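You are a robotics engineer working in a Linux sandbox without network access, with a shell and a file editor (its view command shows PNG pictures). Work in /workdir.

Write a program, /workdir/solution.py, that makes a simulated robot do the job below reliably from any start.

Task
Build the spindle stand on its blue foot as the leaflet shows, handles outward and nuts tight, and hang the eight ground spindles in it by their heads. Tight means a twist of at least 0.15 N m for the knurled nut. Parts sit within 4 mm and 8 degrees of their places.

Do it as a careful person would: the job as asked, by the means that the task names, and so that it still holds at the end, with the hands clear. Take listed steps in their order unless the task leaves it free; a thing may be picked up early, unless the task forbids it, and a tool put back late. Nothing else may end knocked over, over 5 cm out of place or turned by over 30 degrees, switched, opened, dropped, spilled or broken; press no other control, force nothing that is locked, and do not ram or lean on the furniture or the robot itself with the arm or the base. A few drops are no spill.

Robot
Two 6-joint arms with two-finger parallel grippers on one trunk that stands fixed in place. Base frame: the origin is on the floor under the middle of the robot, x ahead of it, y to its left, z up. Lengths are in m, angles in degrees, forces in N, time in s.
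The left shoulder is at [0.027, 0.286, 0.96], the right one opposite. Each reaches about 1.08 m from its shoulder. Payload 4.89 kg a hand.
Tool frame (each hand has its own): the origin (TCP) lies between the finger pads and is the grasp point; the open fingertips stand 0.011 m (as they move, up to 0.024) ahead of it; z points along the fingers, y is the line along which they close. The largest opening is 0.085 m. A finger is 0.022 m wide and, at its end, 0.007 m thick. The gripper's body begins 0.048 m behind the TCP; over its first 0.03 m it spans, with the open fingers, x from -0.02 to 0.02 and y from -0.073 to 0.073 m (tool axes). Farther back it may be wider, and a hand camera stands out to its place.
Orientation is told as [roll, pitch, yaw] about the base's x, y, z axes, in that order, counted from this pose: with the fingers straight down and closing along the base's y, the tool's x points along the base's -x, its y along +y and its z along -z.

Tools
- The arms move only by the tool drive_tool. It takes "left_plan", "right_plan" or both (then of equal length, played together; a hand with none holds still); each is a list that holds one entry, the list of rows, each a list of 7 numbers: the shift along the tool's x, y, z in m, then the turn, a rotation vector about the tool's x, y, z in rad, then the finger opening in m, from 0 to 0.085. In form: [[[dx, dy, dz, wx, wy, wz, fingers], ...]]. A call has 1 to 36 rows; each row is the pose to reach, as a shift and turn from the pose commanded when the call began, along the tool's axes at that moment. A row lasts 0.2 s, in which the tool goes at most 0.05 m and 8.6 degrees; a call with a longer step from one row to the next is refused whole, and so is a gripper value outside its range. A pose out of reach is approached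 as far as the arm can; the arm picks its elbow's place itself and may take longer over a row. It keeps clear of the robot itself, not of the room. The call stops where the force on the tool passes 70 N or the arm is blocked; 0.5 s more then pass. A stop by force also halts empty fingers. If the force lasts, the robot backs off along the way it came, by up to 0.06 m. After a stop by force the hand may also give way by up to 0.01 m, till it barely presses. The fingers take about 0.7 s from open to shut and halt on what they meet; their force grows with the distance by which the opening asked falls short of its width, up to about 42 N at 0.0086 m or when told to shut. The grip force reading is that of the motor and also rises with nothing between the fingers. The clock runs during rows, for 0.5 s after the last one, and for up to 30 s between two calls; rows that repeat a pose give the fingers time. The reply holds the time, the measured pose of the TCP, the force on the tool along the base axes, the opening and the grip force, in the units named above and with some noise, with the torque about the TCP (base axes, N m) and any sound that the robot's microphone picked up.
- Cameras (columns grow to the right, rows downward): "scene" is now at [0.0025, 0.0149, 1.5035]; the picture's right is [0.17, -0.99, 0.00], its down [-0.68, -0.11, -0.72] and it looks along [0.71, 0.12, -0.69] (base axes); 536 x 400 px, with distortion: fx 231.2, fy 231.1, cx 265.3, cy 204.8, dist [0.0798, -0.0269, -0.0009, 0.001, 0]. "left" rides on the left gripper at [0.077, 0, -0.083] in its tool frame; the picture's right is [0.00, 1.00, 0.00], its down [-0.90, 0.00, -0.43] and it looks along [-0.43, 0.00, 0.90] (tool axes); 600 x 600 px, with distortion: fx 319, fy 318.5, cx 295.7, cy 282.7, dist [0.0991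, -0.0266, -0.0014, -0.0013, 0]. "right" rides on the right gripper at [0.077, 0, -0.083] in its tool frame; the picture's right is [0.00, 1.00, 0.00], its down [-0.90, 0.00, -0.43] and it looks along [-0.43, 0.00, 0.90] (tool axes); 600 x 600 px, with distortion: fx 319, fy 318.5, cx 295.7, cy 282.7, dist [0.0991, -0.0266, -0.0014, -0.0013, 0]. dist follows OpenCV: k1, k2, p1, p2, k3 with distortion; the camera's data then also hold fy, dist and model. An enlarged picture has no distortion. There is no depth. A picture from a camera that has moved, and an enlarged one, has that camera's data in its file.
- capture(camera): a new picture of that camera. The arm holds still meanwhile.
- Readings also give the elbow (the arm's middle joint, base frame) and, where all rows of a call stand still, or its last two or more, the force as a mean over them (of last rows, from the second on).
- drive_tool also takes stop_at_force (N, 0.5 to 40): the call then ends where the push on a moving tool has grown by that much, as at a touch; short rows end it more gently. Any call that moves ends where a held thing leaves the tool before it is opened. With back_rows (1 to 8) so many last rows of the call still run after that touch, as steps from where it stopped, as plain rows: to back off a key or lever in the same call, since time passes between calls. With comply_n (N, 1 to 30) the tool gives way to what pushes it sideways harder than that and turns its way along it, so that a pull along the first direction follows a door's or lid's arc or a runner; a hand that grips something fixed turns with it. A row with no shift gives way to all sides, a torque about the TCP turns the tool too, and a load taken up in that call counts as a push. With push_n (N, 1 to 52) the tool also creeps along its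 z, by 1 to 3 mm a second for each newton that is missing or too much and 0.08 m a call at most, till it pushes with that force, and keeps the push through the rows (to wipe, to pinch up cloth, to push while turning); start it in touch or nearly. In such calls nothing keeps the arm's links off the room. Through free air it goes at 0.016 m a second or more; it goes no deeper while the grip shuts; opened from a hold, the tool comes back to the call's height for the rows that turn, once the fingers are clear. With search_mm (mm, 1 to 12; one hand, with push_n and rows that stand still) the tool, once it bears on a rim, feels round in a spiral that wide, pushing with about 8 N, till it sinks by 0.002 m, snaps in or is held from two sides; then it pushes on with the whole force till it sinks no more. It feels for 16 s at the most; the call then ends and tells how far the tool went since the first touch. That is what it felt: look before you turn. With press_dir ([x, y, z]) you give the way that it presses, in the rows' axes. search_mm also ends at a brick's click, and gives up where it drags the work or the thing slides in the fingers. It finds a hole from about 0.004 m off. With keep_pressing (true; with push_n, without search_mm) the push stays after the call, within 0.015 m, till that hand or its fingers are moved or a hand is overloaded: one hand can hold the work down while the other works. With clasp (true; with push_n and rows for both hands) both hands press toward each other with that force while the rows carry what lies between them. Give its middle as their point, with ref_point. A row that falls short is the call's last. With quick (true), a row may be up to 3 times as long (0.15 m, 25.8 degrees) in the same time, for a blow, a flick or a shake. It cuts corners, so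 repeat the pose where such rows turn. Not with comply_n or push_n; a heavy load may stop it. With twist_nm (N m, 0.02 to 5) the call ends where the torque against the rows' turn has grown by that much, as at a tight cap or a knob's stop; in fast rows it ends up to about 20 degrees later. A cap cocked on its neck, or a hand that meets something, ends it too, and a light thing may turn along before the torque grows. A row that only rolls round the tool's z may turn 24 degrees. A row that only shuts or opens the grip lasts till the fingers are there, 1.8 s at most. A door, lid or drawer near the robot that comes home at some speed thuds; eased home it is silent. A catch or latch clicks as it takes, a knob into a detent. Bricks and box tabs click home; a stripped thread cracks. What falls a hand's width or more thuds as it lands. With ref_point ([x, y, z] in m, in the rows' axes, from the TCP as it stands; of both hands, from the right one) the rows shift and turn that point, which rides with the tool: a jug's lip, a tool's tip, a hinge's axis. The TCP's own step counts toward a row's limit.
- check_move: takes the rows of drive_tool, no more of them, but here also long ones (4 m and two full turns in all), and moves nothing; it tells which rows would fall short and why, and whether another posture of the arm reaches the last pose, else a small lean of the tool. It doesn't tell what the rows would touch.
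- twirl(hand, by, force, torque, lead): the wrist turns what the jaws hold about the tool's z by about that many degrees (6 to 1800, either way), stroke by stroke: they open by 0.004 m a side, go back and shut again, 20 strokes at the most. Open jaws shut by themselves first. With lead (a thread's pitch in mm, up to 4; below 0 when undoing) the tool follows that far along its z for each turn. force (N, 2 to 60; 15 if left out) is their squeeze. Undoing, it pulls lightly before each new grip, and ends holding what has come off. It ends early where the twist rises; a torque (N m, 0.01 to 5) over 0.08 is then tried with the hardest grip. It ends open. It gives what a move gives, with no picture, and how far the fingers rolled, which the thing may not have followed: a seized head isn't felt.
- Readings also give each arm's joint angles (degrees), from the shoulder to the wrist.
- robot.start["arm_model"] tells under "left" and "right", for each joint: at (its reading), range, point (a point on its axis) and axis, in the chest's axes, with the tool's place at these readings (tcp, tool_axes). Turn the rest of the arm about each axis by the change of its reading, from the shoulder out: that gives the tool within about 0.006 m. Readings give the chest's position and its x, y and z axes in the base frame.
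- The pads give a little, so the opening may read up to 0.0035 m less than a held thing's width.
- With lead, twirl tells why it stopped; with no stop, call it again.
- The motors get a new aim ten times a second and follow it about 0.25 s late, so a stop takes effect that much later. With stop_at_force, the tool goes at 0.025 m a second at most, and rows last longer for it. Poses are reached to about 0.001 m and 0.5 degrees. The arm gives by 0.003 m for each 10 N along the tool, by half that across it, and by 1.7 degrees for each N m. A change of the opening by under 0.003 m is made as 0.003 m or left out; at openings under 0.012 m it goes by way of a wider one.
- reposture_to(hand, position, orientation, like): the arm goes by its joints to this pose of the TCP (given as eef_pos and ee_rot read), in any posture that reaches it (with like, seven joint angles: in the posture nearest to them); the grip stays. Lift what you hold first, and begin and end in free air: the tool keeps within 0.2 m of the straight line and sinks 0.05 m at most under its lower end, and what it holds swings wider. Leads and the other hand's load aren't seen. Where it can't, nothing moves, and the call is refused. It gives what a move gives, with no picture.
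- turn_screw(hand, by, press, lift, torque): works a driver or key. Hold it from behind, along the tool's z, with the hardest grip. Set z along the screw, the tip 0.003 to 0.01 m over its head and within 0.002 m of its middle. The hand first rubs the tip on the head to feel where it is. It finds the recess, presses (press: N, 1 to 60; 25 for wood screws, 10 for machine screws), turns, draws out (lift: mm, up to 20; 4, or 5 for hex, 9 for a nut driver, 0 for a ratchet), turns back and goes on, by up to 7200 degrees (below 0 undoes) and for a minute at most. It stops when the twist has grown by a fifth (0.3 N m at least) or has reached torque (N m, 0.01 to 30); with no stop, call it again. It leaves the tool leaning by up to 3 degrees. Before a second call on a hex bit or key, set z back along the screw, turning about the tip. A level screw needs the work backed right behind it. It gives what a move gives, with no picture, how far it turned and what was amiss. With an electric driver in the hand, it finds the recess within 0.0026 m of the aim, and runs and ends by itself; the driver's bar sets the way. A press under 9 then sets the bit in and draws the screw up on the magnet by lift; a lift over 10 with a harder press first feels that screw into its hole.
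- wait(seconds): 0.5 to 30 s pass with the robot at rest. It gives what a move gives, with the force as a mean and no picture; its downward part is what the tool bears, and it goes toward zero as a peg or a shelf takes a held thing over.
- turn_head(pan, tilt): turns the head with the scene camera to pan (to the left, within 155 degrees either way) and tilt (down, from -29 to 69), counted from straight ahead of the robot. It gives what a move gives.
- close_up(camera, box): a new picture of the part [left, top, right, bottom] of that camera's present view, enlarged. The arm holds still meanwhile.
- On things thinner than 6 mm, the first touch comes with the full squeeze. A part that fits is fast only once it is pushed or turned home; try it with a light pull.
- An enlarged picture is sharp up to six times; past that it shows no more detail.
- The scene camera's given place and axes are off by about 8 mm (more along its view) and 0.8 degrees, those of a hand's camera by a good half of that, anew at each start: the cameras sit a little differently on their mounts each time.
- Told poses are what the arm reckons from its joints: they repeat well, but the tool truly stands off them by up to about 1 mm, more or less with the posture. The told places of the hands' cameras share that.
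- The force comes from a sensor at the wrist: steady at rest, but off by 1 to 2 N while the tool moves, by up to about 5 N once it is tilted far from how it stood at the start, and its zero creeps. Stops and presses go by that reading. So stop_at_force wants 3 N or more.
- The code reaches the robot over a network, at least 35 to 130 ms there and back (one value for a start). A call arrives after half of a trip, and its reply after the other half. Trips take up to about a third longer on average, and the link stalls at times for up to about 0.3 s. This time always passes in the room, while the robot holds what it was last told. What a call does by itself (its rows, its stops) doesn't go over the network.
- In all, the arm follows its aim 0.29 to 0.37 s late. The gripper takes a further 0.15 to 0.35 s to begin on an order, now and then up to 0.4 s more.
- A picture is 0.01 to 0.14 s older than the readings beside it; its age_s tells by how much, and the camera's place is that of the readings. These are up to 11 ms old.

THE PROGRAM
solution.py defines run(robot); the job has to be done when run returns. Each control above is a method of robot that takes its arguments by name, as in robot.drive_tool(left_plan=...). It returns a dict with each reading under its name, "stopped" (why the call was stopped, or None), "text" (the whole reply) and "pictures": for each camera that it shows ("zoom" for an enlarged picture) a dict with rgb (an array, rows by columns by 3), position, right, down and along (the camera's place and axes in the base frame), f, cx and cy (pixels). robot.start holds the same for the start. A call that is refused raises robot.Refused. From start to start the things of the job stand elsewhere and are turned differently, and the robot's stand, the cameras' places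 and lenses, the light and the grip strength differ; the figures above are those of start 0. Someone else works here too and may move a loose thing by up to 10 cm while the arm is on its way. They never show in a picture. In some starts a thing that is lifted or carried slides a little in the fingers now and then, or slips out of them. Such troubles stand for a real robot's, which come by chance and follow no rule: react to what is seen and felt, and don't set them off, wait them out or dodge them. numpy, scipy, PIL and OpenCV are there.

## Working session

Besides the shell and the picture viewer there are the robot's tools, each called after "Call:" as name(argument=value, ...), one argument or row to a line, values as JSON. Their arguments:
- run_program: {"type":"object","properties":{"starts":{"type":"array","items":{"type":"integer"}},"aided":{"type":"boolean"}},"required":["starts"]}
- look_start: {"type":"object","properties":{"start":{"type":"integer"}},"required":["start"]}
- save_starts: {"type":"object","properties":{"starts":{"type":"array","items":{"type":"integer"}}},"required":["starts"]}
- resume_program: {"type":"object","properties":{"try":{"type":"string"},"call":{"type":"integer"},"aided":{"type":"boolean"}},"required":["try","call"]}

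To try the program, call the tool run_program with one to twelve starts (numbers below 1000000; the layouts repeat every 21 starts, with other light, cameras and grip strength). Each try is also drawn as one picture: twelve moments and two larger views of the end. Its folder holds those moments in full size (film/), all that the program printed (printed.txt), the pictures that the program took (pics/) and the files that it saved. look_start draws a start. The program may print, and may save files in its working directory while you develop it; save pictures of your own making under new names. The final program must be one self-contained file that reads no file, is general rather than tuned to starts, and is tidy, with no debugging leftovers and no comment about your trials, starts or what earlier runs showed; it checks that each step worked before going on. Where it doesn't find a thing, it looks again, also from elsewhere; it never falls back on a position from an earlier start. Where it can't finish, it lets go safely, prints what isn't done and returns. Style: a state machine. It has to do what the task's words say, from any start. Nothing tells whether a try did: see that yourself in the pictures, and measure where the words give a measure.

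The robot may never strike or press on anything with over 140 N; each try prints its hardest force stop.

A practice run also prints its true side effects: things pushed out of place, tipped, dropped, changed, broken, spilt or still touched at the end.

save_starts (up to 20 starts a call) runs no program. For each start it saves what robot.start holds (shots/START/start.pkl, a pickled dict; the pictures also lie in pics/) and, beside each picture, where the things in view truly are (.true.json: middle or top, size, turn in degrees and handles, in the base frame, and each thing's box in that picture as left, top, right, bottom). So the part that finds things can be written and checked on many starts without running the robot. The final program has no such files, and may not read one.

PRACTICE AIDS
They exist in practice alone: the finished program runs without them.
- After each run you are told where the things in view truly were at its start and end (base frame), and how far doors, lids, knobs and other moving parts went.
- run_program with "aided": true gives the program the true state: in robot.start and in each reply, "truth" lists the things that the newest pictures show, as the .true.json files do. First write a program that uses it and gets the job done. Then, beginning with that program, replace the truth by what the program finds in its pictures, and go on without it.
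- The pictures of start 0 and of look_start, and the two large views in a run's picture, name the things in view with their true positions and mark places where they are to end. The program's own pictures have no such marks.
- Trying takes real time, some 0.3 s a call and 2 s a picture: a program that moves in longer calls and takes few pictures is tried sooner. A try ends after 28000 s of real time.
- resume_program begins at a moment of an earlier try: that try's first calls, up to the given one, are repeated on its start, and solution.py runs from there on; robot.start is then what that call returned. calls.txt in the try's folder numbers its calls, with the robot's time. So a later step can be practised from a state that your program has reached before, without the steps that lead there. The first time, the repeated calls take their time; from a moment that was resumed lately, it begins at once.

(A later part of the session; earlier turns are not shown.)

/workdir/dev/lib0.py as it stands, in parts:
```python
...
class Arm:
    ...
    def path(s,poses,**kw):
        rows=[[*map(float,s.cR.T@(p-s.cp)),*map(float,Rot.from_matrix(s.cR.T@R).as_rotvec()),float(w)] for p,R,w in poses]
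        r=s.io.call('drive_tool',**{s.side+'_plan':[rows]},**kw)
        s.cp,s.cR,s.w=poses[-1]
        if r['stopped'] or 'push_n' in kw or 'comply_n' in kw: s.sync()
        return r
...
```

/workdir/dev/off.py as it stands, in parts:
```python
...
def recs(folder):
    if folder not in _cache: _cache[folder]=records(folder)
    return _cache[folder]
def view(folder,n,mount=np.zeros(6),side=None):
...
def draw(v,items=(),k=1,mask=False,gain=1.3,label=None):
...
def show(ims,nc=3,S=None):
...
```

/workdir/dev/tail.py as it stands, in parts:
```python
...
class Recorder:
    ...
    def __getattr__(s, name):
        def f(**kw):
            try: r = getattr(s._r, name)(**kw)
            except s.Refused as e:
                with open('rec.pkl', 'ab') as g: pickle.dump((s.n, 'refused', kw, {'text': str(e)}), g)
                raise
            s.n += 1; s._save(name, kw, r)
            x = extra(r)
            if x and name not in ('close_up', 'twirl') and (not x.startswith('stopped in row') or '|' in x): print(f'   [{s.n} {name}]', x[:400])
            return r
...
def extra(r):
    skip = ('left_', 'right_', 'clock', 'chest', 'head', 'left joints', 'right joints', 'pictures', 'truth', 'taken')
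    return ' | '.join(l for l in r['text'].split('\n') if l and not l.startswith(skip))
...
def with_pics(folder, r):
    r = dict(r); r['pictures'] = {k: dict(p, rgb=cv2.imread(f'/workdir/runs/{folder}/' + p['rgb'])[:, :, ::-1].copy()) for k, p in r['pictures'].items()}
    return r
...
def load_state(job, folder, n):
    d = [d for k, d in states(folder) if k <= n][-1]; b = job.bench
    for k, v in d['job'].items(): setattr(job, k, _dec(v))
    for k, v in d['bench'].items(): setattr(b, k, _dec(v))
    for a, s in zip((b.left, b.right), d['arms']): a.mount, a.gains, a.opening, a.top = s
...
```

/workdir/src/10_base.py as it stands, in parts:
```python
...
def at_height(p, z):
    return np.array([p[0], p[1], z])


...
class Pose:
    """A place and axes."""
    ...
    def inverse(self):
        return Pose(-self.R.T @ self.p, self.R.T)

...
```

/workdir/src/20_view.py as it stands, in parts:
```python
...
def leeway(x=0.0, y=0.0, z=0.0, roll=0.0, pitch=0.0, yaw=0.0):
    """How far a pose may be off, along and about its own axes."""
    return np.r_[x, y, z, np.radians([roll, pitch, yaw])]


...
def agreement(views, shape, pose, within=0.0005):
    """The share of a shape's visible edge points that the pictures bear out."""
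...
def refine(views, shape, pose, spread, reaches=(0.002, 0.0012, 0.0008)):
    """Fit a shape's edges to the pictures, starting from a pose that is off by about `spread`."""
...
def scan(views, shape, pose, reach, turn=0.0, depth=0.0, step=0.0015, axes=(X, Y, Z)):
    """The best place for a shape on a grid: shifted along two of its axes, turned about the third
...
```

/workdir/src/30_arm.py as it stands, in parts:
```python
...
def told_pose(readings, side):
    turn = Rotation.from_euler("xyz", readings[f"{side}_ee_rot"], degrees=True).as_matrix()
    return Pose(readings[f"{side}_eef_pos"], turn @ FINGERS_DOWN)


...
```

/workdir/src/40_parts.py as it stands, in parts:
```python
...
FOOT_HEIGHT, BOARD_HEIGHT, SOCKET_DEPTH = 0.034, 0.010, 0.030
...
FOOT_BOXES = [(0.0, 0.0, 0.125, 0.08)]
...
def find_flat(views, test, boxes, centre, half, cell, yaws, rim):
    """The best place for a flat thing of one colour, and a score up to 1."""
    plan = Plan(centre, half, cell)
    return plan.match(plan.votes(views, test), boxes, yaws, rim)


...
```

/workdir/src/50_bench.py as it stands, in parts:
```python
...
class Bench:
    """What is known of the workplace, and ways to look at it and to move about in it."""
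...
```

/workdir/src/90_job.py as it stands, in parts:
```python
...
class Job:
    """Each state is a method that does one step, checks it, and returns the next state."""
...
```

```bash
cd /workdir; sed -i "s/if x and name not in ('close_up', 'twirl')/if x and x != 'every row is in reach' and name not in ('close_up', 'twirl')/" dev/tail.py; grep -v "every row" runs/022_start4/printed.txt | head -40
cat >> dev/off.py <<'E'
def calls(folder,a,b,side='left'):
    for k,name,kw,r in recs(folder):
        if a<=k<=b:
            pl=[len(v[0]) for n,v in kw.items() if n.endswith('_plan')]
            sd=[n[:-5] for n in kw if n.endswith('_plan')]; sd=sd[0] if sd else side
            o={n:v for n,v in kw.items() if not n.endswith('_plan')}
            print(k,name,sd if pl else '',pl or '',o or '',*([r['clock'],r[sd+'_eef_pos'],r[sd+'_ee_rot'],'F',r[sd+'_force'],'w',r[sd+'_width'],r[sd+'_joint angles']] if sd+'_eef_pos' in r else []),extra(r)[:160] if name!='close_up' else '')
def truths(folder,a,b,word=''):
    for k,name,kw,r in recs(folder):
        if a<=k<=b and r.get('truth') and r.get('pictures'):
            print(k,[(t['name'].split()[-1],t['centre'],t['yaw'],t['tilt']) for t in r['truth'] if word in t['name']])
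E
python3 - <<'E'
import sys; sys.path.insert(0,'/workdir/dev')
from off import *
calls('022_start4',128,160)
calls('022_start4',174,177)
calls('022_start4',191,197)
E
```

```text
== #0 SURVEY t=0 real=0 cpu=0
#10 rack [ 0.766  -0.1337  0.75  ] -8.0 0.6407
#30 calibrated left 6 [ 3.9203  1.5277 -3.8771] [ 0.2226 -0.2317  0.196 ] [0.829  0.1694 0.7734] -151.9839 0.0003
== #30 PLACE_FOOT t=48 real=46 cpu=7
#44 slid 0.024 [ 0.04 -0.23 -0.15]
== #49 CALIBRATE_RIGHT t=87 real=90 cpu=10
#69 calibrated right 6 [-1.5177 -2.7762  1.0026] [0.1147 0.3416 0.2367] [0.7407 0.1909 0.7735] -90.5237 0.0004
== #69 FETCH_LEG t=124 real=127 cpu=15
#74 legs [ 0.7664 -0.1351  0.7494] -8.5048 0.6265 [0.87, 0.89, 0.93, 0.96]
#77 leg [-0.0379  0.1329  0.    ] 0.8333
== #82 SEAT_LEG t=149 real=152 cpu=17
#85 hover [-0.7509  0.4602  0.    ] 1.0 leg moved [0.2345 0.4973 0.0041] 0.1647 0.7826
#90 down True [ 0.3002  0.0723 -0.053 ] [-0.3 -0.3  0.2]
#91 touch [ 1.5201 -0.4399  0.0058] 0.7812 1.0
#96 down False [-0.0437  0.0563 -9.063 ] [-0.9 -0.2 -0.5]
#97 home [  0.6224  -0.0378 -29.8361] [-2.3  0.   8.7]
#100 seated [-0.005   0.0633  0.3245] 0.2102 0.8519
== #100 FETCH_LEG t=174 real=182 cpu=17
#103 leg [0.1423 0.1425 0.    ] 0.8519
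== #108 SEAT_LEG t=189 real=195 cpu=17
#111 hover [-0.2591  0.3105  0.    ] 1.0 leg moved [ 0.3185  0.6414 -0.0015] 0.3667 0.7778
#116 down True [-0.2087  0.3142  0.7254] [-1.  -0.1 -0.8]
#117 touch [ 1.0506 -0.1614  0.0052] 0.7031 1.0
#123 down False [ 0.0848 -0.0619 -9.4817] [-0.7 -0.1 -0.9]
#124 home [  0.3534  -0.0521 -29.6545] [-2.   0.4  8.2]
#127 seated [0.0271 0.1796 0.6204] 0.1485 0.8148
== #127 FETCH_LEG t=215 real=226 cpu=17
#130 leg [0.3735 0.0957 0.    ] 0.7778
== #134 SEAT_LEG t=228 real=238 cpu=17
SEAT_LEG: the left arm fell short of its goal
== #136 RECOVER t=235 real=247 cpu=17
RECOVER: the stand was not found
== #148 RECOVER t=255 real=275 cpu=20
== #154 SEAT_LEG t=265 real=288 cpu=21
#157 hover [6.2821 5.2076 0.    ] 0.4375 leg moved [-0.2207 -0.0193 -0.0014] 0.3585 0.6087
SEAT_LEG: the socket is no longer where it was
== #157 RECOVER t=268 real=293 cpu=21
RECOVER: the stand was not found
== #169 RECOVER t=289 real=321 cpu=24
== #175 SEAT_LEG t=299 real=333 cpu=25
128 check_move left [26]  every row is in reach
129 drive_tool left [26]  220.9 [0.7677, -0.1315, 0.8599] [0.1, -40.0, -98.2] F [1.2, -0.2, 2.2] w 0.0348 [19.3, 58.2, 0.0, 55.1, 122.5, 50.9, -75.7] 
130 capture   {'camera': 'left'} 
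131 drive_tool left [3]  222.4 [0.7671, -0.1337, 0.8562] [0.1, -40.0, -98.8] F [1.5, 0.3, 2.5] w 0.0348 [19.4, 58.7, 0.0, 54.6, 122.2, 50.8, -76.1] 
132 drive_tool left [4] {'stop_at_force': 6} 225.0 [0.7632, -0.1596, 0.8255] [0.1, -40.0, -98.8] F [1.7, 0.5, 2.6] w 0.0348 [21.2, 62.4, 0.0, 52.3, 125.0, 51.1, -73.9] 
133 drive_tool left [1]  226.6 [0.7631, -0.1596, 0.8255] [0.0, -40.0, -98.7] F [1.5, 0.3, 2.5] w 0.012 [21.2, 62.4, 0.0, 52.3, 125.0, 51.1, -73.9] 
134 drive_tool left [5]  228.3 [0.7627, -0.1594, 0.8651] [0.1, -40.0, -98.8] F [1.0, -0.2, 1.4] w 0.012 [21.2, 59.8, 0.0, 51.4, 121.5, 51.2, -73.9] 
135 check_move left [28]  every row is in reach
136 drive_tool left [28]  234.9 [0.6873, 0.2852, 0.8837] [0.1, -41.1, -0.4] F [-3.1, 0.4, 28.6] w 0.012 [-0.1, 27.3, 0.0, 122.3, 190.6, 89.7, -0.4] 
137 drive_tool left [6] {'stop_at_force': 20} 240.5 [0.6896, 0.2853, 0.9903] [0.0, -40.0, -0.4] F [-0.6, 0.0, -1.2] w 0.012 [-0.1, 14.2, 0.0, 117.5, 171.8, 89.7, -0.4] 
138 check_move left [10]  every row is in reach
139 drive_tool left [10]  243.3 [0.6413, 0.4701, 1.0498] [0.3, -39.9, -0.8] F [-0.9, -0.2, -1.3] w 0.012 [-25.0, -0.4, 0.0, 122.8, 159.4, 74.1, -20.3] 
140 check_move right [19]  every row is in reach
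141 drive_tool right [19]  248.0 [0.7168, 0.1679, 1.0708] [0.2, -10.0, 41.6] F [-0.1, 0.4, -0.3] w 0.0852 [32.6, 55.0, 0.0, 22.0, 86.8, 88.3, -8.8] 
142 capture   {'camera': 'right'} 
143 check_move right [7]  every row is in reach
144 drive_tool right [7]  251.3 [0.7038, 0.0732, 1.0941] [0.0, -24.8, 72.0] F [-0.7, 0.8, -0.4] w 0.0852 [22.4, 32.9, 0.0, 61.8, 111.4, 71.4, -46.9] 
145 capture   {'camera': 'right'} 
146 check_move right [11]  every row is in reach
147 drive_tool right [11]  255.2 [0.622, 0.1648, 1.0934] [0.0, -25.2, 11.7] F [-0.4, -0.4, -0.4] w 0.0852 [40.1, 33.4, 0.0, 62.6, 118.5, 101.7, 26.1] 
148 capture   {'camera': 'right'} 
149 drive_tool left [3]  257.5 [0.64, 0.47, 1.0495] [0.3, -39.9, -0.8] F [-0.7, -0.5, -1.3] w 0.012 [-25.1, -0.7, 0.0, 123.1, 159.4, 74.0, -20.4] 
150 check_move right [7]  every row is in reach
151 drive_tool right [7]  259.8 [0.717, 0.1679, 1.0709] [0.1, -10.1, 42.0] F [-0.4, 0.3, 0.4] w 0.0852 [32.6, 55.1, 0.0, 21.8, 86.8, 88.2, -9.3] 
152 capture   {'camera': 'right'} 
153 check_move right [19]  every row is in reach
154 drive_tool right [19]  265.4 [0.4788, -0.4191, 1.0812] [-0.3, 0.0, -0.3] F [0.6, 0.3, 0.5] w 0.0852 [-18.4, -12.4, 0.0, 110.1, 97.7, 90.3, -18.1] 
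155 check_move left [11]  every row is in reach
156 drive_tool left [11]  268.5 [0.6871, 0.2856, 0.8715] [0.0, -40.3, -0.5] F [1.2, -0.1, 1.9] w 0.012 [-0.1, 28.5, 0.0, 122.3, 191.0, 89.7, -0.4] 
157 capture   {'camera': 'left'} 
158 drive_tool left [6] {'stop_at_force': 20} 274.2 [0.6876, 0.2859, 0.9899] [0.0, -40.1, -0.4] F [-0.7, -0.1, -1.4] w 0.012 [-0.1, 14.0, 0.0, 117.8, 171.9, 89.6, -0.5] 
159 check_move left [10]  every row is in reach
160 drive_tool left [10]  277.1 [0.6401, 0.4715, 1.0496] [-0.1, -40.2, -0.5] F [-0.2, -0.2, -0.6] w 0.012 [-25.5, -0.6, 0.0, 123.2, 159.8, 73.4, -20.4] 
174 check_move right [19]  every row is in reach
175 drive_tool right [19]  299.1 [0.4815, -0.4204, 1.0804] [-0.2, 0.1, 0.2] F [1.0, 0.7, 0.3] w 0.0852 [-18.5, -12.0, 0.0, 109.8, 97.7, 90.2, -18.7] 
176 check_move left [11]  every row is in reach
177 drive_tool left [11]  302.2 [0.6869, 0.2862, 0.8834] [0.1, -41.1, -0.9] F [0.8, 0.5, 28.7] w 0.012 [-0.3, 27.2, 0.0, 122.5, 190.7, 89.3, -0.9] 
191 drive_tool right [18]  328.0 [0.477, -0.4192, 1.0805] [-0.1, 0.0, -0.2] F [0.6, 0.2, 0.1] w 0.0852 [-18.5, -12.7, 0.0, 110.4, 97.7, 90.1, -18.4] 
192 check_move left [11]  every row is in reach
193 drive_tool left [11]  331.1 [0.6878, 0.2854, 0.8822] [0.0, -41.5, -0.5] F [1.8, 0.1, 26.1] w 0.012 [-0.1, 27.6, 0.0, 122.4, 191.5, 89.5, -0.5] 
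194 drive_tool left [6] {'stop_at_force': 20} 336.7 [0.6904, 0.2857, 0.9901] [-0.2, -40.1, -0.5] F [-0.7, -0.6, -1.3] w 0.012 [-0.2, 14.3, 0.0, 117.4, 171.8, 89.4, -0.5] 
195 check_move left [9]  every row is in reach
196 drive_tool left [9]  338.4 [0.759, 0.4559, 1.0083] [-0.3, -39.8, -0.6] F [-0.3, -0.6, -0.5] w 0.0 [-18.3, 18.3, 0.0, 107.9, 164.4, 77.8, -14.7] heard: thud | stopped in row 5 (left hand): the held thing left the tool; the commanded pose is now the measured one
```

View /workdir/runs/022_start4/film.png

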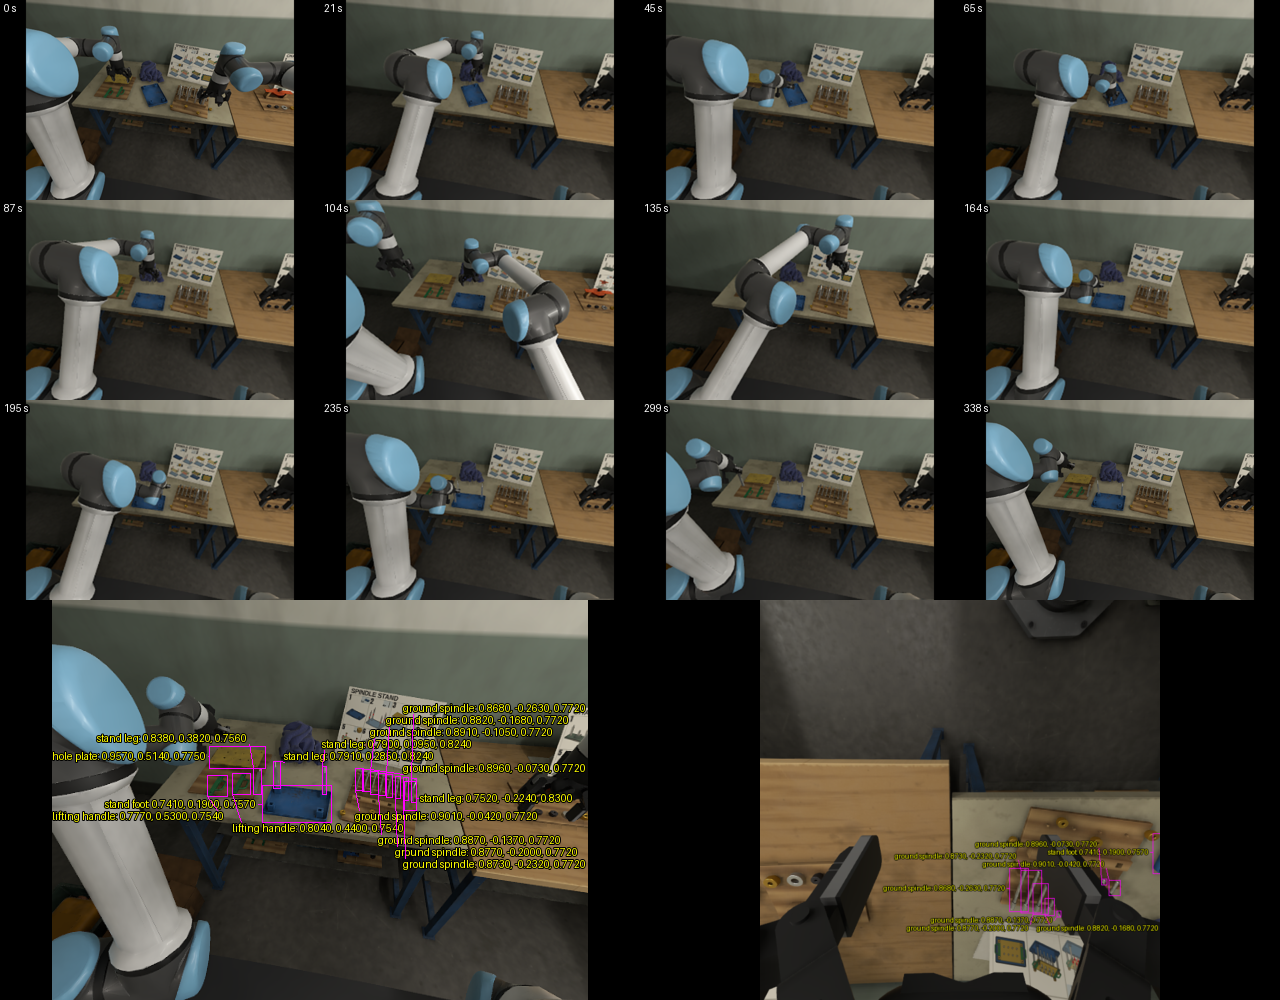

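```bash
cd /workdir; python3 - <<'E'
import sys; sys.path.insert(0,'/workdir/dev')
from off import *
for k,name,kw,r in recs('022_start4'):
    if 128<=k<=196 and r.get('truth'):
        L=[t for t in r['truth'] if 'leg' in t['name'] and t['centre'][2]>0.832]
        if 'left_eef_pos' in r: P=np.array(r['left_eef_pos']); T=told_pose(r,'left')
        print(k,name,[(t['centre'],t['yaw'],t['tilt'],np.round(T.inverse()(t['centre'])*1e3,1), np.round((t['centre']-P)*1e3,1)) for t in L])
show([draw(view('022_start4',n)) for n in (111,157)],2)
E
```

```text
128 check_move []
129 drive_tool []
130 capture []
131 drive_tool []
132 drive_tool []
133 drive_tool []
134 drive_tool [([0.762, -0.161, 0.834], -98.0, 3, array([18.7, -0.5, 24.9]), array([ -0.7,  -1.6, -31.1]))]
135 check_move [([0.763, -0.161, 0.834], -98.0, 3, array([18.8,  0.5, 24.8]), array([  0.3,  -1.6, -31.1]))]
136 drive_tool [([0.689, 0.285, 0.854], 0.0, 3, array([18.2, -0.2, 23.5]), array([  1.7,  -0.2, -29.7]))]
137 drive_tool [([0.691, 0.285, 0.96], 0.0, 2, array([18.4, -0.3, 24.1]), array([  1.4,  -0.3, -30.3]))]
138 check_move [([0.691, 0.285, 0.96], 0.0, 2, array([18.4, -0.3, 24.1]), array([  1.4,  -0.3, -30.3]))]
139 drive_tool [([0.643, 0.47, 1.02], 0.0, 2, array([17.8, -0.2, 24. ]), array([  1.7,  -0.1, -29.8]))]
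140 check_move [([0.643, 0.47, 1.02], 0.0, 2, array([17.8, -0.2, 24. ]), array([  1.7,  -0.1, -29.8]))]
141 drive_tool [([0.643, 0.47, 1.02], 0.0, 2, array([17.8, -0.2, 24. ]), array([  1.7,  -0.1, -29.8]))]
142 capture [([0.643, 0.47, 1.02], 0.0, 2, array([17.8, -0.2, 24. ]), array([  1.7,  -0.1, -29.8]))]
143 check_move [([0.643, 0.47, 1.02], 0.0, 2, array([17.8, -0.2, 24. ]), array([  1.7,  -0.1, -29.8]))]
144 drive_tool [([0.643, 0.47, 1.02], 0.0, 2, array([17.8, -0.2, 24. ]), array([  1.7,  -0.1, -29.8]))]
145 capture [([0.643, 0.47, 1.02], 0.0, 2, array([17.8, -0.2, 24. ]), array([  1.7,  -0.1, -29.8]))]
146 check_move [([0.643, 0.47, 1.02], 0.0, 2, array([17.8, -0.2, 24. ]), array([  1.7,  -0.1, -29.8]))]
147 drive_tool [([0.643, 0.47, 1.02], 0.0, 2, array([17.7, -0.3, 24. ]), array([  1.8,  -0.2, -29.8]))]
148 capture [([0.643, 0.47, 1.02], 0.0, 2, array([17.7, -0.3, 24. ]), array([  1.8,  -0.2, -29.8]))]
149 drive_tool [([0.641, 0.47, 1.019], 0.0, 2, array([18.8, -0.1, 24. ]), array([  1. ,   0. , -30.5]))]
150 check_move [([0.641, 0.47, 1.019], 0.0, 2, array([18.8, -0.1, 24. ]), array([  1. ,   0. , -30.5]))]
151 drive_tool [([0.641, 0.47, 1.019], 0.0, 2, array([18.8, -0.2, 23.7]), array([  0.8,  -0.1, -30.2]))]
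152 capture [([0.641, 0.47, 1.019], 0.0, 2, array([18.8, -0.2, 23.7]), array([  0.8,  -0.1, -30.2]))]
153 check_move [([0.641, 0.47, 1.019], 0.0, 2, array([18.8, -0.2, 23.7]), array([  0.8,  -0.1, -30.2]))]
154 drive_tool [([0.641, 0.47, 1.019], 0.0, 2, array([18.6, -0.2, 23.7]), array([  0.9,  -0.1, -30.1]))]
155 check_move [([0.641, 0.47, 1.019], 0.0, 2, array([18.6, -0.2, 23.7]), array([  0.9,  -0.1, -30.1]))]
156 drive_tool [([0.689, 0.286, 0.841], 0.0, 2, array([18.3,  0.4, 24.5]), array([  1.9,   0.4, -30.5]))]
157 capture [([0.689, 0.286, 0.841], 0.0, 2, array([18.3,  0.4, 24.5]), array([  1.9,   0.4, -30.5]))]
158 drive_tool [([0.689, 0.286, 0.96], 0.0, 2, array([18.2,  0.1, 23.8]), array([  1.4,   0.1, -29.9]))]
159 check_move [([0.689, 0.286, 0.96], 0.0, 2, array([18.2,  0.1, 23.8]), array([  1.4,   0.1, -29.9]))]
160 drive_tool [([0.642, 0.471, 1.019], 0.0, 2, array([18.3, -0.4, 24.6]), array([  1.9,  -0.5, -30.6]))]
161 check_move [([0.642, 0.471, 1.019], 0.0, 2, array([18.3, -0.4, 24.6]), array([  1.9,  -0.5, -30.6]))]
162 drive_tool [([0.642, 0.472, 1.019], 0.0, 2, array([18.1,  0.4, 24.2]), array([  1.8,   0.3, -30.2]))]
163 capture [([0.642, 0.472, 1.019], 0.0, 2, array([18.1,  0.4, 24.2]), array([  1.8,   0.3, -30.2]))]
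164 check_move [([0.642, 0.471, 1.019], 0.0, 2, array([18.1, -0.6, 24.2]), array([  1.8,  -0.7, -30.2]))]
165 drive_tool [([0.642, 0.471, 1.019], 0.0, 2, array([18.2,  0.1, 23.8]), array([  1.5,   0. , -29.9]))]
166 capture [([0.642, 0.471, 1.019], 0.0, 2, array([18.2,  0.1, 23.8]), array([  1.5,   0. , -29.9]))]
167 check_move [([0.642, 0.471, 1.019], 0.0, 2, array([18.2,  0.1, 23.8]), array([  1.5,   0. , -29.9]))]
168 drive_tool [([0.642, 0.471, 1.019], 0.0, 2, array([18.1, -0.1, 23.9]), array([  1.6,  -0.2, -30. ]))]
169 capture [([0.642, 0.471, 1.019], 0.0, 2, array([18.1, -0.1, 23.9]), array([  1.6,  -0.2, -30. ]))]
170 drive_tool [([0.642, 0.471, 1.019], 0.0, 2, array([18.2, -0.1, 23.8]), array([  1.5,  -0.2, -29.9]))]
171 check_move [([0.642, 0.471, 1.019], 0.0, 2, array([18.2, -0.1, 23.8]), array([  1.5,  -0.2, -29.9]))]
172 drive_tool [([0.642, 0.471, 1.019], 0.0, 2, array([18. ,  0.1, 24.3]), array([  1.9,   0. , -30.2]))]
173 capture [([0.642, 0.471, 1.019], 0.0, 2, array([18. ,  0.1, 24.3]), array([  1.9,   0. , -30.2]))]
174 check_move [([0.642, 0.471, 1.019], 0.0, 2, array([18. ,  0.1, 24.3]), array([  1.9,   0. , -30.2]))]
175 drive_tool [([0.642, 0.471, 1.019], -1.0, 2, array([18.2,  0.4, 24.4]), array([  1.8,   0.3, -30.4]))]
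176 check_move [([0.642, 0.471, 1.019], 0.0, 2, array([18.2,  0.4, 24.4]), array([  1.8,   0.3, -30.4]))]
177 drive_tool [([0.688, 0.286, 0.854], -1.0, 1, array([18.5, -0.2, 22.9]), array([  1.1,  -0.2, -29.4]))]
178 drive_tool [([0.689, 0.287, 0.961], -1.0, 1, array([18.2,  0.6, 22.5]), array([  0.4,   0.6, -28.9]))]
179 check_move [([0.689, 0.287, 0.961], -1.0, 1, array([18.2,  0.6, 22.5]), array([  0.4,   0.6, -28.9]))]
180 drive_tool [([0.64, 0.471, 1.02], -1.0, 1, array([18.1,  0. , 22.4]), array([  0.5,   0. , -28.8]))]
181 check_move [([0.64, 0.471, 1.02], -1.0, 1, array([18.1,  0. , 22.4]), array([  0.5,   0. , -28.8]))]
182 drive_tool [([0.64, 0.471, 1.02], -1.0, 1, array([18.1,  0. , 22.3]), array([  0.4,   0. , -28.7]))]
183 capture [([0.64, 0.471, 1.02], -1.0, 1, array([18.1,  0. , 22.3]), array([  0.4,   0. , -28.7]))]
184 check_move [([0.64, 0.471, 1.019], -1.0, 1, array([18.7,  0. , 23. ]), array([  0.4,   0. , -29.7]))]
185 drive_tool [([0.641, 0.471, 1.02], -1.0, 1, array([17.4,  0.4, 22.8]), array([  1.3,   0.4, -28.7]))]
186 capture [([0.641, 0.471, 1.019], -1.0, 1, array([18.1,  0.4, 23.6]), array([  1.3,   0.4, -29.7]))]
187 check_move [([0.641, 0.471, 1.019], -1.0, 1, array([18.1,  0.4, 23.6]), array([  1.3,   0.4, -29.7]))]
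188 drive_tool [([0.64, 0.471, 1.019], -1.0, 1, array([18.7,  0. , 23.1]), array([  0.5,   0. , -29.7]))]
189 capture [([0.64, 0.471, 1.019], -1.0, 1, array([18.7,  0. , 23.1]), array([  0.5,   0. , -29.7]))]
190 check_move [([0.64, 0.471, 1.019], -1.0, 1, array([18.7,  0. , 23.1]), array([  0.5,   0. , -29.7]))]
191 drive_tool [([0.641, 0.471, 1.019], -1.0, 1, array([18. ,  0.1, 23.7]), array([  1.4,   0.1, -29.7]))]
192 check_move [([0.64, 0.471, 1.019], -1.0, 1, array([18.7,  0.1, 23. ]), array([  0.4,   0.1, -29.7]))]
193 drive_tool [([0.689, 0.285, 0.854], 0.0, 1, array([17.8, -0.4, 21.9]), array([  1.2,  -0.4, -28.2]))]
194 drive_tool [([0.691, 0.286, 0.962], 0.0, 2, array([17.6,  0.4, 21.9]), array([  0.6,   0.3, -28.1]))]
195 check_move [([0.691, 0.286, 0.962], 0.0, 2, array([17.6,  0.4, 21.9]), array([  0.6,   0.3, -28.1]))]
196 drive_tool []
```

View /workdir/pics/m.png

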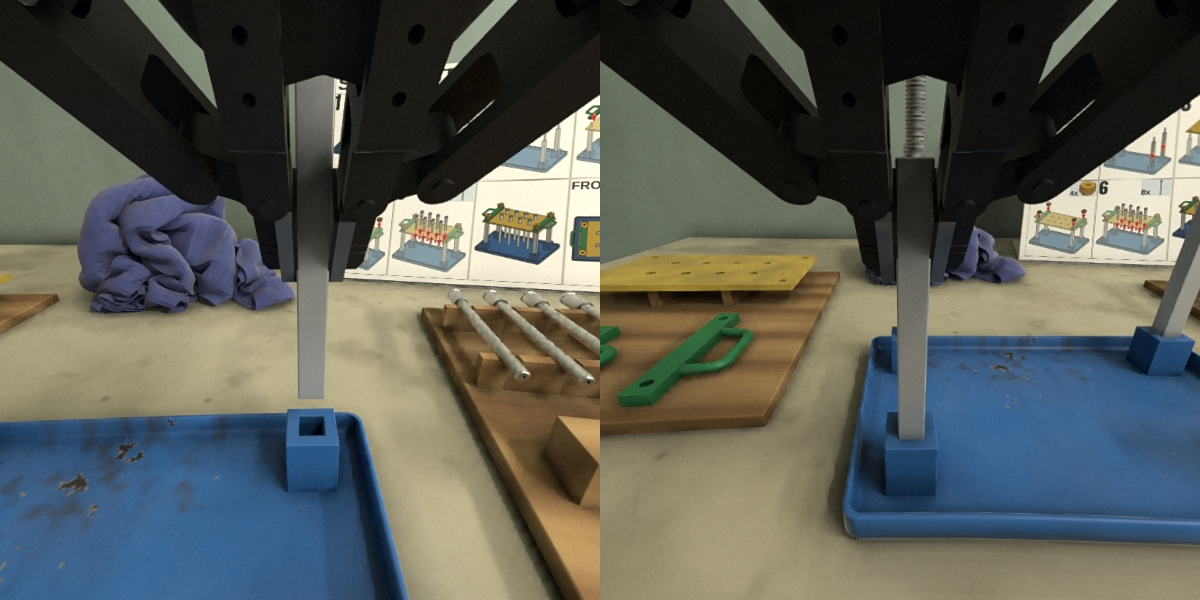

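```bash
cd /workdir; cat >> dev/off.py <<'E'
class FakeRobot:
    Refused=Exception
    def __init__(s,folder): s.start=with_pics(folder,recs(folder)[0][3])
def job_at(folder,n):
    b=Bench(FakeRobot(folder)); job=Job(b); load_state(job,folder,n)
    for k,name,kw,r in recs(folder):
        if k<=n and name!='refused': b.link.readings.update({a:v for a,v in r.items() if a!='pictures'})
    return job
def seen(folder,n):
    """the view of call n with the calibration known then"""
    b=job_at(folder,n).bench; side=[kw['camera'] for k,name,kw,r in recs(folder) if k==n and 'camera' in kw][0]; a=getattr(b,side)
    v=view(folder,n,a.mount); v.image*=a.gains; return v
E
python3 - <<'E'
import sys; sys.path.insert(0,'/workdir/dev')
from off import *
F='022_start4'; b=job_at(F,136).bench; ims=[]
for n in (142,145,148,152):
    v=seen(F,n); centre=at_height(b.stand.p,b.top+0.012)
    pose,score=find_flat([v],is_blue,FOOT_BOXES,centre,0.3,0.004,np.arange(-180,0,3),0.02)
    p0=Pose(at_height(pose.p,b.top+FOOT_HEIGHT),pose.R)
    p1=scan([v],foot_outline,p0,0.012,3,0.018); p2=refine([v],foot_shape,p1,leeway(0.004,0.004,0.006,1,1,2))
    print(n,score,p0.p,p0.yaw,p1.p,p2.p,p2.yaw,agreement([v],foot_shape,p2),b.stand.p)
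    ims.append(draw(v,[(foot_shape,p2)]))
show(ims,4,400)
E
```

```text
142 0.9065760970115662 [0.7423 0.1902 0.7734] -92.99999999990699 [0.7408 0.1903 0.7734] [0.7413 0.1908 0.7727] -90.46868032112303 0.54375 [0.7423 0.1902 0.7734]
145 0.9060789942741394 [0.7423 0.1902 0.7734] -89.99999999990999 [0.7415 0.194  0.7696] [0.7414 0.1921 0.7705] -90.51114389359809 0.4875 [0.7423 0.1902 0.7734]
148 0.9131574034690857 [0.7383 0.1902 0.7734] -89.99999999990999 [0.7413 0.1902 0.7734] [0.7409 0.1904 0.7744] -90.60352114405096 0.55 [0.7423 0.1902 0.7734]
152 0.9043015837669373 [0.7423 0.1902 0.7734] -92.99999999990699 [0.7408 0.1903 0.7734] [0.7412 0.1906 0.773 ] -90.47452087871714 0.6 [0.7423 0.1902 0.7734]
```

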